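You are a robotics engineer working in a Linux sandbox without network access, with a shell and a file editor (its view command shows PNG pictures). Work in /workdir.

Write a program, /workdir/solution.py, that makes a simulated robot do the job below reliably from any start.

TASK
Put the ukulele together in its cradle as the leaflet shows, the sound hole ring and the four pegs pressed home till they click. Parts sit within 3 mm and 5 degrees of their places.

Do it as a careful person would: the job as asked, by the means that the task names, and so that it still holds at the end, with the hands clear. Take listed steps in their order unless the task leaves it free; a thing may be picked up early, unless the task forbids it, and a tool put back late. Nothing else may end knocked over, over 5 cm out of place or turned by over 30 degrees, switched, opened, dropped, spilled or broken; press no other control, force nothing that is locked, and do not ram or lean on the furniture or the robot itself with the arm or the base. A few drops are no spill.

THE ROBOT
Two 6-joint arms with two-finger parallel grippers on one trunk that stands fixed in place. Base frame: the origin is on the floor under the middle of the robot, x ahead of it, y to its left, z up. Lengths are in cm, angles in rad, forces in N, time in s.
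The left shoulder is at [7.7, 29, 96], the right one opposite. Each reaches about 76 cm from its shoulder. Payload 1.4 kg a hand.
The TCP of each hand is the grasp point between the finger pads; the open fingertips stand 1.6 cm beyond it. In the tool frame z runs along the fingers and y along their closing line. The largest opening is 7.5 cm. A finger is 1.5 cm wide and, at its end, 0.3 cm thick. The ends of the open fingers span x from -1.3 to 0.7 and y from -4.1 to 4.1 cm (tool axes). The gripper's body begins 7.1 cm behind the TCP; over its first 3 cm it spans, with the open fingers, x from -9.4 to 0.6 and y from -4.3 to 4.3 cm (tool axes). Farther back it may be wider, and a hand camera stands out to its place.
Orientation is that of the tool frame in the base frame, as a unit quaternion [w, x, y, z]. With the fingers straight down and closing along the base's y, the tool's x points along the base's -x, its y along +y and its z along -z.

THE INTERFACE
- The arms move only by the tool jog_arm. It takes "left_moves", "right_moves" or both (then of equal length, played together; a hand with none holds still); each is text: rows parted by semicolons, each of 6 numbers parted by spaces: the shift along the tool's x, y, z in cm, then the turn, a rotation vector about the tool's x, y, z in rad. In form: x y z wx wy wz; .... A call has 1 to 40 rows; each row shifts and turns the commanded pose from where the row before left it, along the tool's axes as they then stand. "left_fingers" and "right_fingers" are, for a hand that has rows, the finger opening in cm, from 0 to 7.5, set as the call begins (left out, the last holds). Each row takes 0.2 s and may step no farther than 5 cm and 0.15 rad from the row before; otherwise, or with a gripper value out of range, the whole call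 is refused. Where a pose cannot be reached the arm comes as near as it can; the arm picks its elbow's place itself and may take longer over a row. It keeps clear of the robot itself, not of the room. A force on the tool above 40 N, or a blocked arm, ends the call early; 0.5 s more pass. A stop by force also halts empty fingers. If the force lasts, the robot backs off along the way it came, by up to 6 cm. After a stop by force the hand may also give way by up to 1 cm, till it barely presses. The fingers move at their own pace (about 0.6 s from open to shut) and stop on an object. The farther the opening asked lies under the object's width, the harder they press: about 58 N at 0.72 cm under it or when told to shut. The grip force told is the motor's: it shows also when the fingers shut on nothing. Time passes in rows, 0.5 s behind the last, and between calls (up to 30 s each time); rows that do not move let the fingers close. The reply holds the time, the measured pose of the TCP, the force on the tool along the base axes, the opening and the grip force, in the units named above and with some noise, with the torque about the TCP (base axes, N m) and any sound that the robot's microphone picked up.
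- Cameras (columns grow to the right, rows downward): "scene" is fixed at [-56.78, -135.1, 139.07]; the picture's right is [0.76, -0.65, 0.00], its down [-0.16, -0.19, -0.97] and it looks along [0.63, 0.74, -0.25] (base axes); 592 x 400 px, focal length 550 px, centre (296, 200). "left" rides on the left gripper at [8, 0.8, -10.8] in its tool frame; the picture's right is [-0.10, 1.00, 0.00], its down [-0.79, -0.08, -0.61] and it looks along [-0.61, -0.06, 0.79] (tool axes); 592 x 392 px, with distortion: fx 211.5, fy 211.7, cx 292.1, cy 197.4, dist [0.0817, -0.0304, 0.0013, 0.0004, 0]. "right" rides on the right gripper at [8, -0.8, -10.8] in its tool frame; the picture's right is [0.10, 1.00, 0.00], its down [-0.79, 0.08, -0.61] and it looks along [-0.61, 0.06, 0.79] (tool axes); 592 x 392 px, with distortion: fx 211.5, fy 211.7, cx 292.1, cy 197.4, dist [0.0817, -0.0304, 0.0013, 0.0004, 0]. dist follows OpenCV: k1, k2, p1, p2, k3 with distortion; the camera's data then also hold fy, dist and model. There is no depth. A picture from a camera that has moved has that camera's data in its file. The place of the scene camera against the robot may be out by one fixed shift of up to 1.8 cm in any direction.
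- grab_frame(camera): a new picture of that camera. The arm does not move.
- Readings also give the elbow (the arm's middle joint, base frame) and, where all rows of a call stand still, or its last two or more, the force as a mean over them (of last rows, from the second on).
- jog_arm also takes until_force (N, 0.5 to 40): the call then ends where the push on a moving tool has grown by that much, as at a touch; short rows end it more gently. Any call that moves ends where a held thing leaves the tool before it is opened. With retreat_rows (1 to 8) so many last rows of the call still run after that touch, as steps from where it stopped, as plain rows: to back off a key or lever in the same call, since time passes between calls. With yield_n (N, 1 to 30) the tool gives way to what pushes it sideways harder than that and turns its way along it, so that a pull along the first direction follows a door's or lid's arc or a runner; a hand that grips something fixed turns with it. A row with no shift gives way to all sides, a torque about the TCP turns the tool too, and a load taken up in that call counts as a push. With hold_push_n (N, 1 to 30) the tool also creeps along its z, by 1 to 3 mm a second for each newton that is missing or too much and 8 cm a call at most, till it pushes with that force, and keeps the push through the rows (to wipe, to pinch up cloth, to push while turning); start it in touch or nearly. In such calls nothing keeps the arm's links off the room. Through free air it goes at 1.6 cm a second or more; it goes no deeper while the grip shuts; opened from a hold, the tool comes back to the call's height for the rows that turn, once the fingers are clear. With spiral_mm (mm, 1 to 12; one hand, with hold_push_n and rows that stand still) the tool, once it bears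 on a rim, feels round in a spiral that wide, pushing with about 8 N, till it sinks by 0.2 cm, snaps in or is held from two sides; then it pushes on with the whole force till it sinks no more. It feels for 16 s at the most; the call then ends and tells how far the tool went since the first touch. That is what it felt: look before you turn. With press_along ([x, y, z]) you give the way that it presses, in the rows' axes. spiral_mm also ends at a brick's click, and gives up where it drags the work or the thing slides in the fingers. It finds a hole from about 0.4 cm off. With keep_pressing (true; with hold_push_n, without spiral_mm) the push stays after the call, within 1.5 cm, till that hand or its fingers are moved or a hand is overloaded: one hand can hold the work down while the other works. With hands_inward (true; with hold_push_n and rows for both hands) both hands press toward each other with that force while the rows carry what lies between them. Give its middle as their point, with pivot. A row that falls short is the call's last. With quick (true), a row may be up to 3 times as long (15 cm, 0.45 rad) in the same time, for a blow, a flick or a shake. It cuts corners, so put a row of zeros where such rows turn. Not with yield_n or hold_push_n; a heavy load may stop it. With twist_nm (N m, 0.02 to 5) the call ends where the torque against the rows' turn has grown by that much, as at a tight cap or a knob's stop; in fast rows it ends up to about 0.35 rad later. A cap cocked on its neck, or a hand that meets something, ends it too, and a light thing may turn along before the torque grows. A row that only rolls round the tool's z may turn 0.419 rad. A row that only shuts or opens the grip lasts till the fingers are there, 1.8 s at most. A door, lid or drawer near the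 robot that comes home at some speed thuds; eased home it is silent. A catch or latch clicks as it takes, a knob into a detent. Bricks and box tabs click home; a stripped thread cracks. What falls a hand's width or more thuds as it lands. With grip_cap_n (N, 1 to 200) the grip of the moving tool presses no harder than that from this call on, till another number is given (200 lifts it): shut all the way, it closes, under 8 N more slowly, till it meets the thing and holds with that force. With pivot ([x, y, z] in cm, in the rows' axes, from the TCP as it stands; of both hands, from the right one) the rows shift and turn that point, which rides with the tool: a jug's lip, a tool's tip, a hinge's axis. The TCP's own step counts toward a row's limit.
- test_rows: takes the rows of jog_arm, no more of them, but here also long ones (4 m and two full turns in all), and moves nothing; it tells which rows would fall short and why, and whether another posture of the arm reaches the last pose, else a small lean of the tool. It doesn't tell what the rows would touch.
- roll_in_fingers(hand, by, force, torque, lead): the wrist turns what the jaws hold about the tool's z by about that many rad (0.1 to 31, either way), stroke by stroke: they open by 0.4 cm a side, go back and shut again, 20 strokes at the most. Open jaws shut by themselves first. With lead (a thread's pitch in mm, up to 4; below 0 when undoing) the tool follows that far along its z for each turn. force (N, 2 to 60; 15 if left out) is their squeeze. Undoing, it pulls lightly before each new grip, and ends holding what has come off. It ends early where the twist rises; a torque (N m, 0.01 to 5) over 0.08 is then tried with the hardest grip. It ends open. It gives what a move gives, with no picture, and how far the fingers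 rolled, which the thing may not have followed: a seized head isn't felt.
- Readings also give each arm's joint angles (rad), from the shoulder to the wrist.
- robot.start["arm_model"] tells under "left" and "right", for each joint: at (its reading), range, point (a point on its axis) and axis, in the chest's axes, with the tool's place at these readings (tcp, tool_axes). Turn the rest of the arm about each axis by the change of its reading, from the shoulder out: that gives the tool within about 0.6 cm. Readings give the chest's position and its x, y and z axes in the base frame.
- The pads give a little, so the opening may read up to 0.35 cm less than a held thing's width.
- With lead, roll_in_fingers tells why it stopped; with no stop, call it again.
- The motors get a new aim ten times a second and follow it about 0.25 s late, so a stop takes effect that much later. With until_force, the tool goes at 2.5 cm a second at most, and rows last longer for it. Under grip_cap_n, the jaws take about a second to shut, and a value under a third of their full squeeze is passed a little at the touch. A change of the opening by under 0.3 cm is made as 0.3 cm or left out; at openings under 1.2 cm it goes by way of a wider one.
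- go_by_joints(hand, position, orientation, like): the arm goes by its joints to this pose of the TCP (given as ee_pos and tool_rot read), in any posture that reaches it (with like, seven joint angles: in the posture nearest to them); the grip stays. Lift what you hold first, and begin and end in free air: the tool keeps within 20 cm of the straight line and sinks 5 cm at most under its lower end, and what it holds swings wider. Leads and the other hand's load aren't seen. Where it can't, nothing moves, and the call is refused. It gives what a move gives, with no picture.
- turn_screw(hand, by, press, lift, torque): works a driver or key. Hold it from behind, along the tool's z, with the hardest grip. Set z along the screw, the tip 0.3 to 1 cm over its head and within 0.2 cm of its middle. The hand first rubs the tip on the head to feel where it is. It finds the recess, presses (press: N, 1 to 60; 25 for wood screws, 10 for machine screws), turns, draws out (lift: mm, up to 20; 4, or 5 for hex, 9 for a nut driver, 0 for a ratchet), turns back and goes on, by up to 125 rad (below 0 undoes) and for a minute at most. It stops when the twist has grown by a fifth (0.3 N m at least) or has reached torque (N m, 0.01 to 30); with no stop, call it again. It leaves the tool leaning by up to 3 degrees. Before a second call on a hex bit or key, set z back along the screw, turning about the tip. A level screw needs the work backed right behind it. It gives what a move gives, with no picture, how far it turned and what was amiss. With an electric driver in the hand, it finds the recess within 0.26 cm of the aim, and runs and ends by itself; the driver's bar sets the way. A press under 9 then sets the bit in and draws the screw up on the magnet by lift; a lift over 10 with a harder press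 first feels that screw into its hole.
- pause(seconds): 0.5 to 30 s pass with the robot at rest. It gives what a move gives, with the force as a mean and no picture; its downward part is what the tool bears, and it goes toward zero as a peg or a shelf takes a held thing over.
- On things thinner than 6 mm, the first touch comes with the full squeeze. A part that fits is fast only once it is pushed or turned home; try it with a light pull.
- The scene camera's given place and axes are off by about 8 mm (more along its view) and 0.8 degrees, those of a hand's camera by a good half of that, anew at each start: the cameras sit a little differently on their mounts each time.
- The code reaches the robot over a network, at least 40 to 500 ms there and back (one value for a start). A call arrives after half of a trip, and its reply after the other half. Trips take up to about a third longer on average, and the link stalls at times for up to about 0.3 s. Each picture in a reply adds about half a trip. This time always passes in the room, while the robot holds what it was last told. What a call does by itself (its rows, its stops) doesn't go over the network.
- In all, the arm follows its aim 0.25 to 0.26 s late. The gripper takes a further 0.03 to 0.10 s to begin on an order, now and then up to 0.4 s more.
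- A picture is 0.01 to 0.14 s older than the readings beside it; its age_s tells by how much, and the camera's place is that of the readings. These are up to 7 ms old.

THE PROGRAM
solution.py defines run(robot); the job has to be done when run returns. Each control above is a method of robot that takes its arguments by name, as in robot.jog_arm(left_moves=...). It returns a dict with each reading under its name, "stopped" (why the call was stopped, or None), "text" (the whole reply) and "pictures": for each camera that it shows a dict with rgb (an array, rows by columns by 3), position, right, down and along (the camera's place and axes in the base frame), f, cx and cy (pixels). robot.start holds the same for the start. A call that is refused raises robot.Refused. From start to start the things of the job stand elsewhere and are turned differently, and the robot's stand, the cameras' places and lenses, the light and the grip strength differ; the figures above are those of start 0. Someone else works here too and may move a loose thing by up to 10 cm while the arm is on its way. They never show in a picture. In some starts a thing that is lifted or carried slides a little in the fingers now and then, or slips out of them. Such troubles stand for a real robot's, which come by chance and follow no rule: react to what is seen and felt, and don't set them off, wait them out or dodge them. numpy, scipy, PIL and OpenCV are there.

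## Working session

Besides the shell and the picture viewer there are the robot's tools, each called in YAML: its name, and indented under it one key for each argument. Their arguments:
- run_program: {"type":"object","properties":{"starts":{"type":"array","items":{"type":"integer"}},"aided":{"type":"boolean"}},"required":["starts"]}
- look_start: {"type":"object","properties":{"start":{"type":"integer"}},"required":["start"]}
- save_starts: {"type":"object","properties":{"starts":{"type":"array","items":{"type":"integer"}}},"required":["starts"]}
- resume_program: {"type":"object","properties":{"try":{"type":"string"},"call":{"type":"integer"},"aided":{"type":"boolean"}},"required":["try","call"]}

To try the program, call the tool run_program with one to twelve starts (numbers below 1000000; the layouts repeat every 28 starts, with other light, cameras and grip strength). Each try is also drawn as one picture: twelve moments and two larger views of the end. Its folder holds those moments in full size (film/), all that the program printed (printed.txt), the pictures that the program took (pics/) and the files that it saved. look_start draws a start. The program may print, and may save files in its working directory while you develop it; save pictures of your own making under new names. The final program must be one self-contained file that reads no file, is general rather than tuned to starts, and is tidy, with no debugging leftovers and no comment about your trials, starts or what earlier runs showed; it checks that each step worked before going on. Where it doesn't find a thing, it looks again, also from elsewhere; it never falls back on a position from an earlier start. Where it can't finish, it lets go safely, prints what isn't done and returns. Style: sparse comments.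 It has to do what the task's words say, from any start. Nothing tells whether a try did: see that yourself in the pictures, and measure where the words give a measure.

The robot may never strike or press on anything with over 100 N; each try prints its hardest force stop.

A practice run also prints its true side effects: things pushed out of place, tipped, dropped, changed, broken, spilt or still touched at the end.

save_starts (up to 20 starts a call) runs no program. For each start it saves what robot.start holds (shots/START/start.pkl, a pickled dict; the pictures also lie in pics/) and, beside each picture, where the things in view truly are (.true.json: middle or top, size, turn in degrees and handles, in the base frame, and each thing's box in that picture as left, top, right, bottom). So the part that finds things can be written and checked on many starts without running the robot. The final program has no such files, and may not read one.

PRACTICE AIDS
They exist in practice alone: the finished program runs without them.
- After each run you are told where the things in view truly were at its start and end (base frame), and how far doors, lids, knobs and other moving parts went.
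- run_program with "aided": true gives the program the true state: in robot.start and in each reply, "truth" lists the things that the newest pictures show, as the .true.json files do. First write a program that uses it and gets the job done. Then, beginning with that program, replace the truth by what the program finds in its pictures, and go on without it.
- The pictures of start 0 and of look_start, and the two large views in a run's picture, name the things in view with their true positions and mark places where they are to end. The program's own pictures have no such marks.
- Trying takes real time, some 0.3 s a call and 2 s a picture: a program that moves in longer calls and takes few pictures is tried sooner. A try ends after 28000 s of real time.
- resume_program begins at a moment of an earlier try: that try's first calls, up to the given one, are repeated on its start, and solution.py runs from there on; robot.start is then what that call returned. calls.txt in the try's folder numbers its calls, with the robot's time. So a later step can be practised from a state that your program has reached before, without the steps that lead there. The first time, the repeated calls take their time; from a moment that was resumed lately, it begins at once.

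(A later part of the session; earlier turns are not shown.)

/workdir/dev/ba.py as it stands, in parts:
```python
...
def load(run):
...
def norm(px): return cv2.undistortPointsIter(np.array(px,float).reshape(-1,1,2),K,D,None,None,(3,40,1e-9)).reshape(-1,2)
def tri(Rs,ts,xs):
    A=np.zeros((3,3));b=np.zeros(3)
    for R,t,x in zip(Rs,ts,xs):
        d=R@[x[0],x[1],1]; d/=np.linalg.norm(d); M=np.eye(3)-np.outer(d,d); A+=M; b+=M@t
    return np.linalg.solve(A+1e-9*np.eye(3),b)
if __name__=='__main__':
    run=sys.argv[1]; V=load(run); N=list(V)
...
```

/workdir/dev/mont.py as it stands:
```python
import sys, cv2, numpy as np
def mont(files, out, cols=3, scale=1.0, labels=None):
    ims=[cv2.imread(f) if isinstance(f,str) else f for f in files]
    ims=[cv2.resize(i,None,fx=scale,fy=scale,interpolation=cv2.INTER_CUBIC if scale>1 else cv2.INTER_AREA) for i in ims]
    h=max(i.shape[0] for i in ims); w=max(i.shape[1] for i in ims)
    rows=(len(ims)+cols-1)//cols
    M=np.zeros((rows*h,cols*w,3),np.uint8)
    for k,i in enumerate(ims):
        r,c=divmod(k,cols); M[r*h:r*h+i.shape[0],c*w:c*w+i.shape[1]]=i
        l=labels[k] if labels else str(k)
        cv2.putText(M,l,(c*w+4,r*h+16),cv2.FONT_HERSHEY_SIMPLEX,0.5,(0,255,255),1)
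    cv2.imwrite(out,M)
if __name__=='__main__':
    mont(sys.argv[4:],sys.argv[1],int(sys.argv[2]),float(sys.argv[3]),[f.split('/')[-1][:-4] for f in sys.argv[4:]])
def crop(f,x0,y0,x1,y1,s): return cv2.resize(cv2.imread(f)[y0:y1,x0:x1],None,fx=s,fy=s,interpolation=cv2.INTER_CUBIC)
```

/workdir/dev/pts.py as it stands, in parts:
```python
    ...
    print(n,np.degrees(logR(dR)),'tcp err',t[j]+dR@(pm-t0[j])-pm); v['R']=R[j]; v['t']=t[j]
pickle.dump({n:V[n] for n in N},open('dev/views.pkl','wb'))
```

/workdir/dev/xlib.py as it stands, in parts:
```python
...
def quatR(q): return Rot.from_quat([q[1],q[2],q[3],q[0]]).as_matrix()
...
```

View /workdir/dev/m.png

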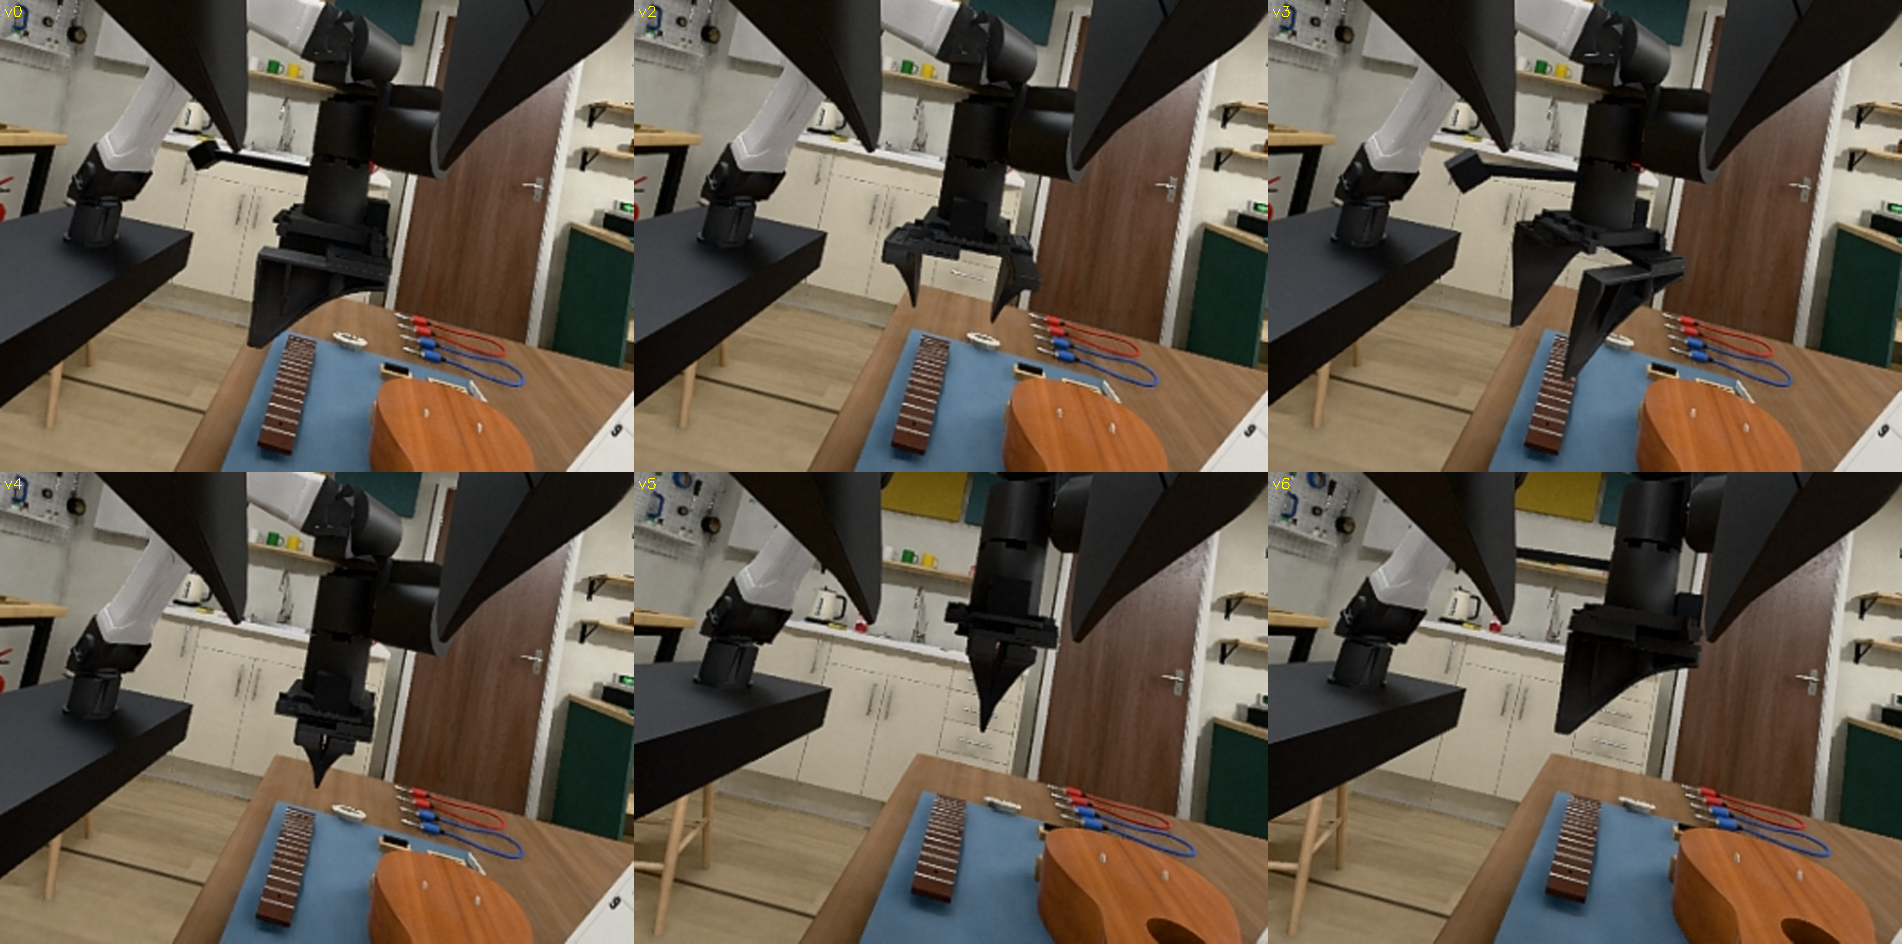

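View /workdir/dev/m2.png

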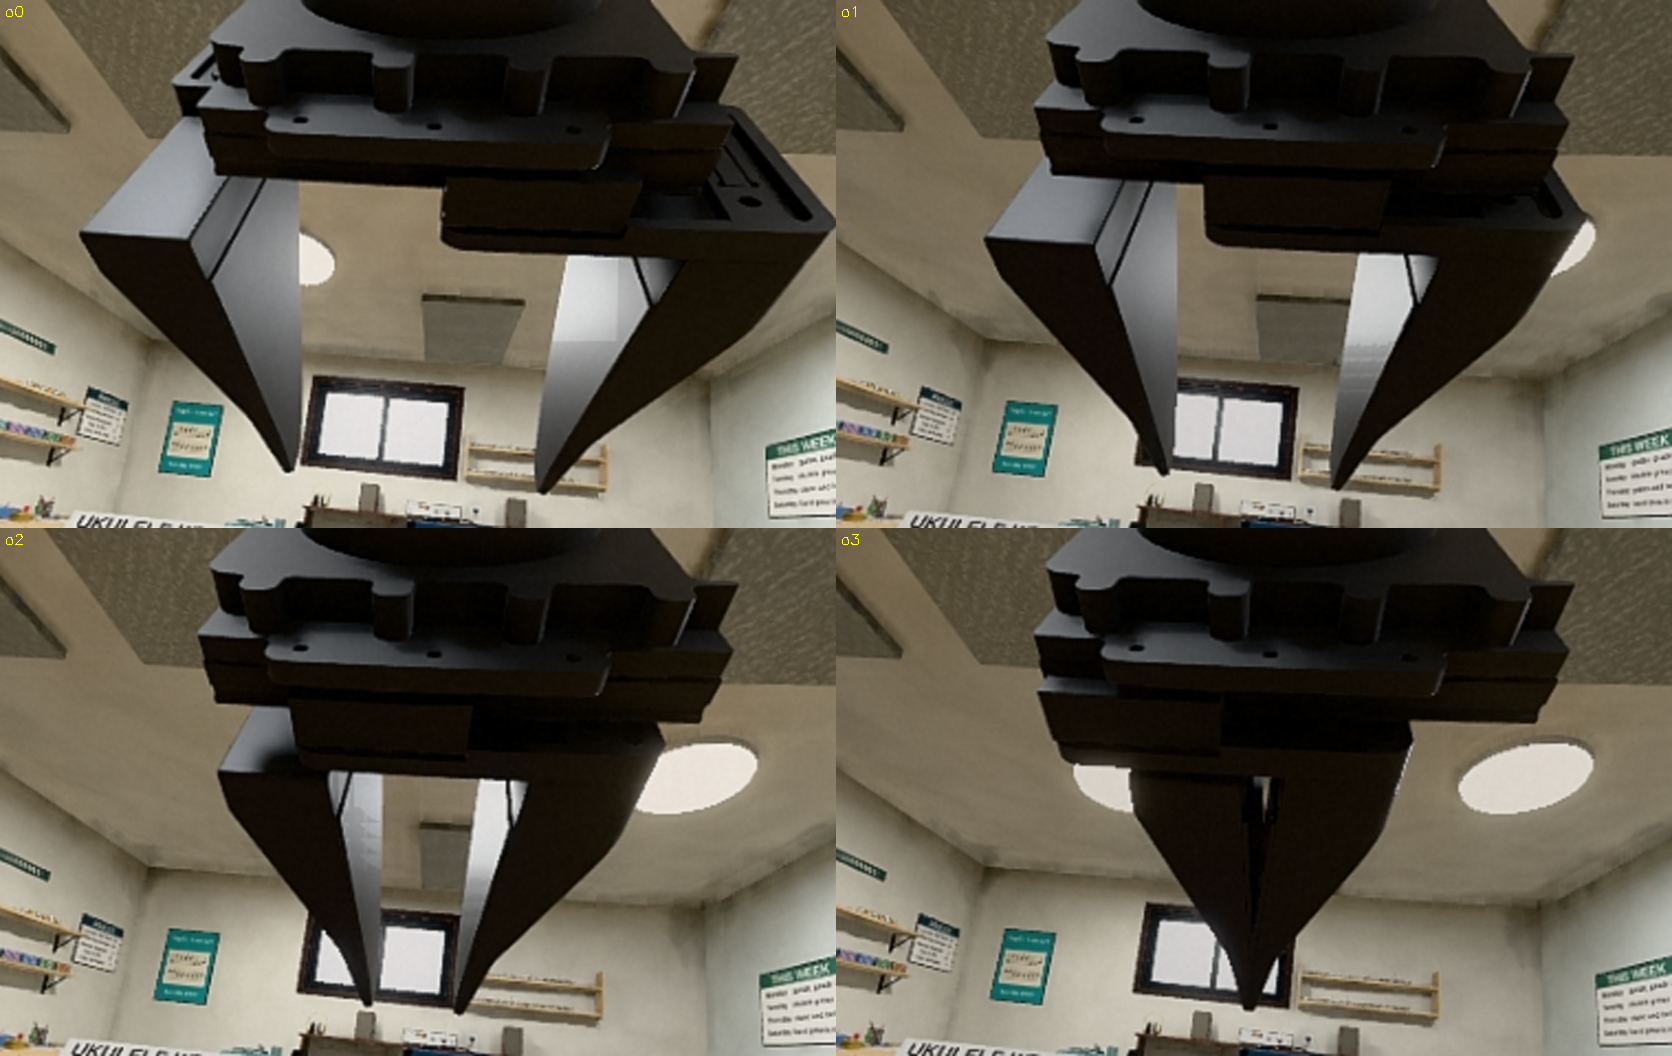

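```bash
cd /workdir; cat > dev/fing.py <<'E'
import sys; sys.path.insert(0,'/workdir/dev')
from ba import *
V=load('runs/010_start27')
def intool(v,side):
    p,R=np.array(v['last'][side+'_ee_pos']),quatR(v['last'][side+'_tool_rot']); return R.T@v['R0'],R.T@(v['t0']-p)
A=[[],[]]
for i in range(28):
    s=pickle.load(open(f'shots/{i}/start.pkl','rb'))
    for k,side in enumerate(('left','right')):
        p=s['pictures'][side]; R,t=intool(dict(last=s,R0=np.array([p['right'],p['down'],p['along']]).T,t0=p['position']),side); A[k].append(np.r_[R.T.ravel(),t])
np.set_printoptions(precision=4)
for a in A: print(np.mean(a,0),np.std(a,0).max())
np.set_printoptions(precision=2)
Rc,tc=intool(V['o0'],'right'); op=[7.5,5,2.5,0]
def px(x,y,w=836,h=528,s=2.2,o=(120,0)): return norm([(591-((x%w+.5)/s-.5+o[0]),391-((y%h+.5)/s-.5+o[1]))])[0]
for n,sg,l in [('tip',1,[(291,471),(1166,474),(368,1005)]),('tipback',1,[(299,452),(1171,455),(372,985)]),('padtop',1,[(208,279),(1110,285),(334,818)]),('out0',1,[(80,234),(985,239),(219,771),(1130,772)]),('out1',1,[(100,276),(1002,281),(230,812),(1138,818)]),('out2',1,[(253,420),(1133,423),(341,955)]),('intop',1,[(190,238),(1095,245)]),
  ('tip',-1,[(542,493),(1337,489),(459,1013)]),('tipback',-1,[(535,472),(1332,468),(457,992)]),('padtop',-1,[(653,308),(1417,303),(511,826)]),('out1',-1,[(752,327),(1512,326),(613,846),(1384,829)]),('out2',-1,[(597,446),(1380,441),(497,960)]),('out0',-1,[(836,224),(1585,220),(665,743),(1413,740)]),('carr',-1,[(443,245),(1207,241),(299,760),(1060,756)])]:
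    print(n,sg,tri([Rc]*len(l),[tc-[0,sg*o/2,0] for o in op],[px(*p) for p in l]))
def plane(R,t,x,ax,c): d=R@[*x,1]; return t+d*(c-t[ax])/d[ax]
for p in [(291,471),(299,452),(299,350),(299,180),(208,279),(250,372)]: print('inner+',plane(Rc,tc,px(*p),1,3.75))
for p in [(542,493),(535,472),(548,380),(567,256),(653,308),(600,392)]: print('inner-',plane(Rc,tc,px(*p),1,-3.75))
for n,ax,c,l in [('v6',1,0,[(1555,732),(1567,733),(1566,633),(1600,712),(1640,680),(1665,668),(1698,664),(1700,645),(1700,596),(1570,612),(1612,600),(1680,600),(1612,545),(1518,553),(1610,563)]),('v0',1,0,[(188,155),(212,141),(222,157),(202,169),(307,168),(380,85),(438,90),(438,176),(375,165),(316,98)]),('v5',0,-4,[(945,620),(1057,645),(948,603),(1057,620)]),('v5',0,0,[(983,732),(968,670),(968,640),(1005,670)]),('v2',0,-4,[(882,240),(1040,275),(1032,238)])]:
    R,t=intool(V[n],'left'); print(n,[plane(R,t,px(*p,634,472,1.8,(120,130)),ax,c).round(1).tolist() for p in l])
E
python3 dev/fing.py
```

```text
[ -0.0979   0.9952  -0.0002  -0.7869  -0.0776  -0.6121  -0.6092  -0.0597   0.7908   7.9793   0.7825 -10.8385] 0.06635897360707994
[  0.0974   0.9952   0.0002  -0.7869   0.0771  -0.6122  -0.6093   0.0595   0.7907   7.9745  -0.775  -10.7353] 0.08170056573211615
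tip 1 [ 0.27 -0.53  2.05]
tipback 1 [-0.69 -0.51  2.35]
padtop 1 [ 0.39 -0.21 -5.12]
out0 1 [ 0.77  1.6  -6.18]
out1 1 [ 0.92  1.56 -5.43]
out2 1 [ 0.19  0.14 -0.41]
intop 1 [ 0.47 -0.19 -6.02]
tip -1 [ 0.47 -0.91  1.73]
tipback -1 [-0.51 -0.86  2.08]
padtop -1 [ 0.65 -1.07 -5.31]
out1 -1 [ 0.34 -3.09 -4.82]
out2 -1 [ 0.6  -1.53 -1.09]
out0 -1 [  9.31   1.01 -11.49]
carr -1 [ 0.66  2.75 -6.37]
inner+ [-0.71  3.75  3.69]
inner+ [-1.78  3.75  4.02]
inner+ [-4.08  3.75  0.89]
inner+ [-7.44  3.75 -3.39]
inner+ [ 0.05  3.75 -4.89]
inner+ [-0.28  3.75 -1.85]
inner- [ 2.26 -3.75 -1.23]
inner- [ 1.45 -3.75 -0.85]
inner- [ 0.01 -3.75 -2.64]
inner- [-1.7  -3.75 -4.78]
inner- [ 2.64 -3.75 -6.77]
inner- [ 2.46 -3.75 -4.93]
v6 [[0.3, 0.0, 2.7], [-0.7, 0.0, 2.7], [0.1, 0.0, -5.1], [-3.2, 0.0, 0.9], [-6.2, -0.0, -1.8], [-8.1, -0.0, -3.0], [-10.7, 0.0, -3.5], [-10.8, 0.0, -5.0], [-10.7, 0.0, -9.0], [-0.1, 0.0, -6.9], [-3.5, 0.0, -8.1], [-9.1, 0.0, -8.6], [-3.2, 0.0, -12.8], [4.8, 0.0, -11.6], [-3.1, 0.0, -11.3]]
v0 [[9.3, 0.0, -12.0], [7.1, 0.0, -13.5], [6.0, 0.0, -12.1], [7.8, 0.0, -10.8], [-2.1, 0.0, -11.6], [-8.4, 0.0, -19.9], [-13.7, 0.0, -19.7], [-14.2, 0.0, -11.8], [-8.4, 0.0, -12.4], [-2.5, 0.0, -18.3]]
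v5 [[-4.0, -3.5, -6.3], [-4.0, 5.9, -4.9], [-4.0, -3.4, -7.7], [-4.0, 5.8, -7.0]]
v5 [[0.0, 0.5, 3.4], [0.0, -1.3, -2.0], [0.0, -1.5, -4.7], [0.0, 2.1, -2.2]]
v2 [[-4.0, -7.4, -4.7], [-4.0, 7.3, -2.8], [-4.0, 6.4, -6.1]]
```

```bash
cd /workdir; cat > dev/ortho.py <<'E'
import sys; sys.path.insert(0,'/workdir/dev')
from ba import *
from mont import mont
def ortho(v,x0,x1,y0,y1,z,s,grid=1):
    X,Y=np.meshgrid(np.arange(x1,x0,-1/s),np.arange(y1,y0,-1/s),indexing='ij'); P=np.stack([X,Y,0*X+z],-1).reshape(-1,3)
    q=(P-v['t'])@v['R']; n=q[:,:2]/np.maximum(q[:,2:],.1); r2=(n**2).sum(1,keepdims=True)
    u=n*(1+D[0]*r2+D[1]*r2**2); u[:,0]+=2*D[2]*n[:,0]*n[:,1]+D[3]*(r2[:,0]+2*n[:,0]**2); u[:,1]+=D[2]*(r2[:,0]+2*n[:,1]**2)+2*D[3]*n[:,0]*n[:,1]
    u=u*[211.5,211.7]+[292.1,197.4]; u[r2[:,0]>3]=-9
    im=cv2.remap(v['rgb'],u.reshape(*X.shape,2).astype(np.float32),None,cv2.INTER_CUBIC)[:,:,::-1].copy()
    for x in np.arange(np.ceil(x0),x1,grid):
        cv2.putText(im,'%g'%x,(0,int((x1-x)*s)+4),0,0.4,(255,255,0))
        for y in np.arange(np.ceil(y0),y1,grid): cv2.circle(im,(int((y1-y)*s),int((x1-x)*s)),1,(255,255,0),-1)
    for y in np.arange(np.ceil(y0),y1,grid): cv2.putText(im,'%g'%y,(int((y1-y)*s)-8,im.shape[0]-3),0,0.4,(255,255,0))
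    return im
if __name__=='__main__':
    V=pickle.load(open('dev/views.pkl','rb'))
    mont([ortho(V['b0'],-9,9,-13,13,5.6,32),ortho(V['b4'],-9,9,-13,13,5.6,32),ortho(V['p2'],-9,-1,-53,-43,1.75,70),ortho(V['r0'],-14,-6,14,22,1.1,70)],'dev/m.png',2)
E
python3 dev/ortho.py
```

```text
(no output)
```

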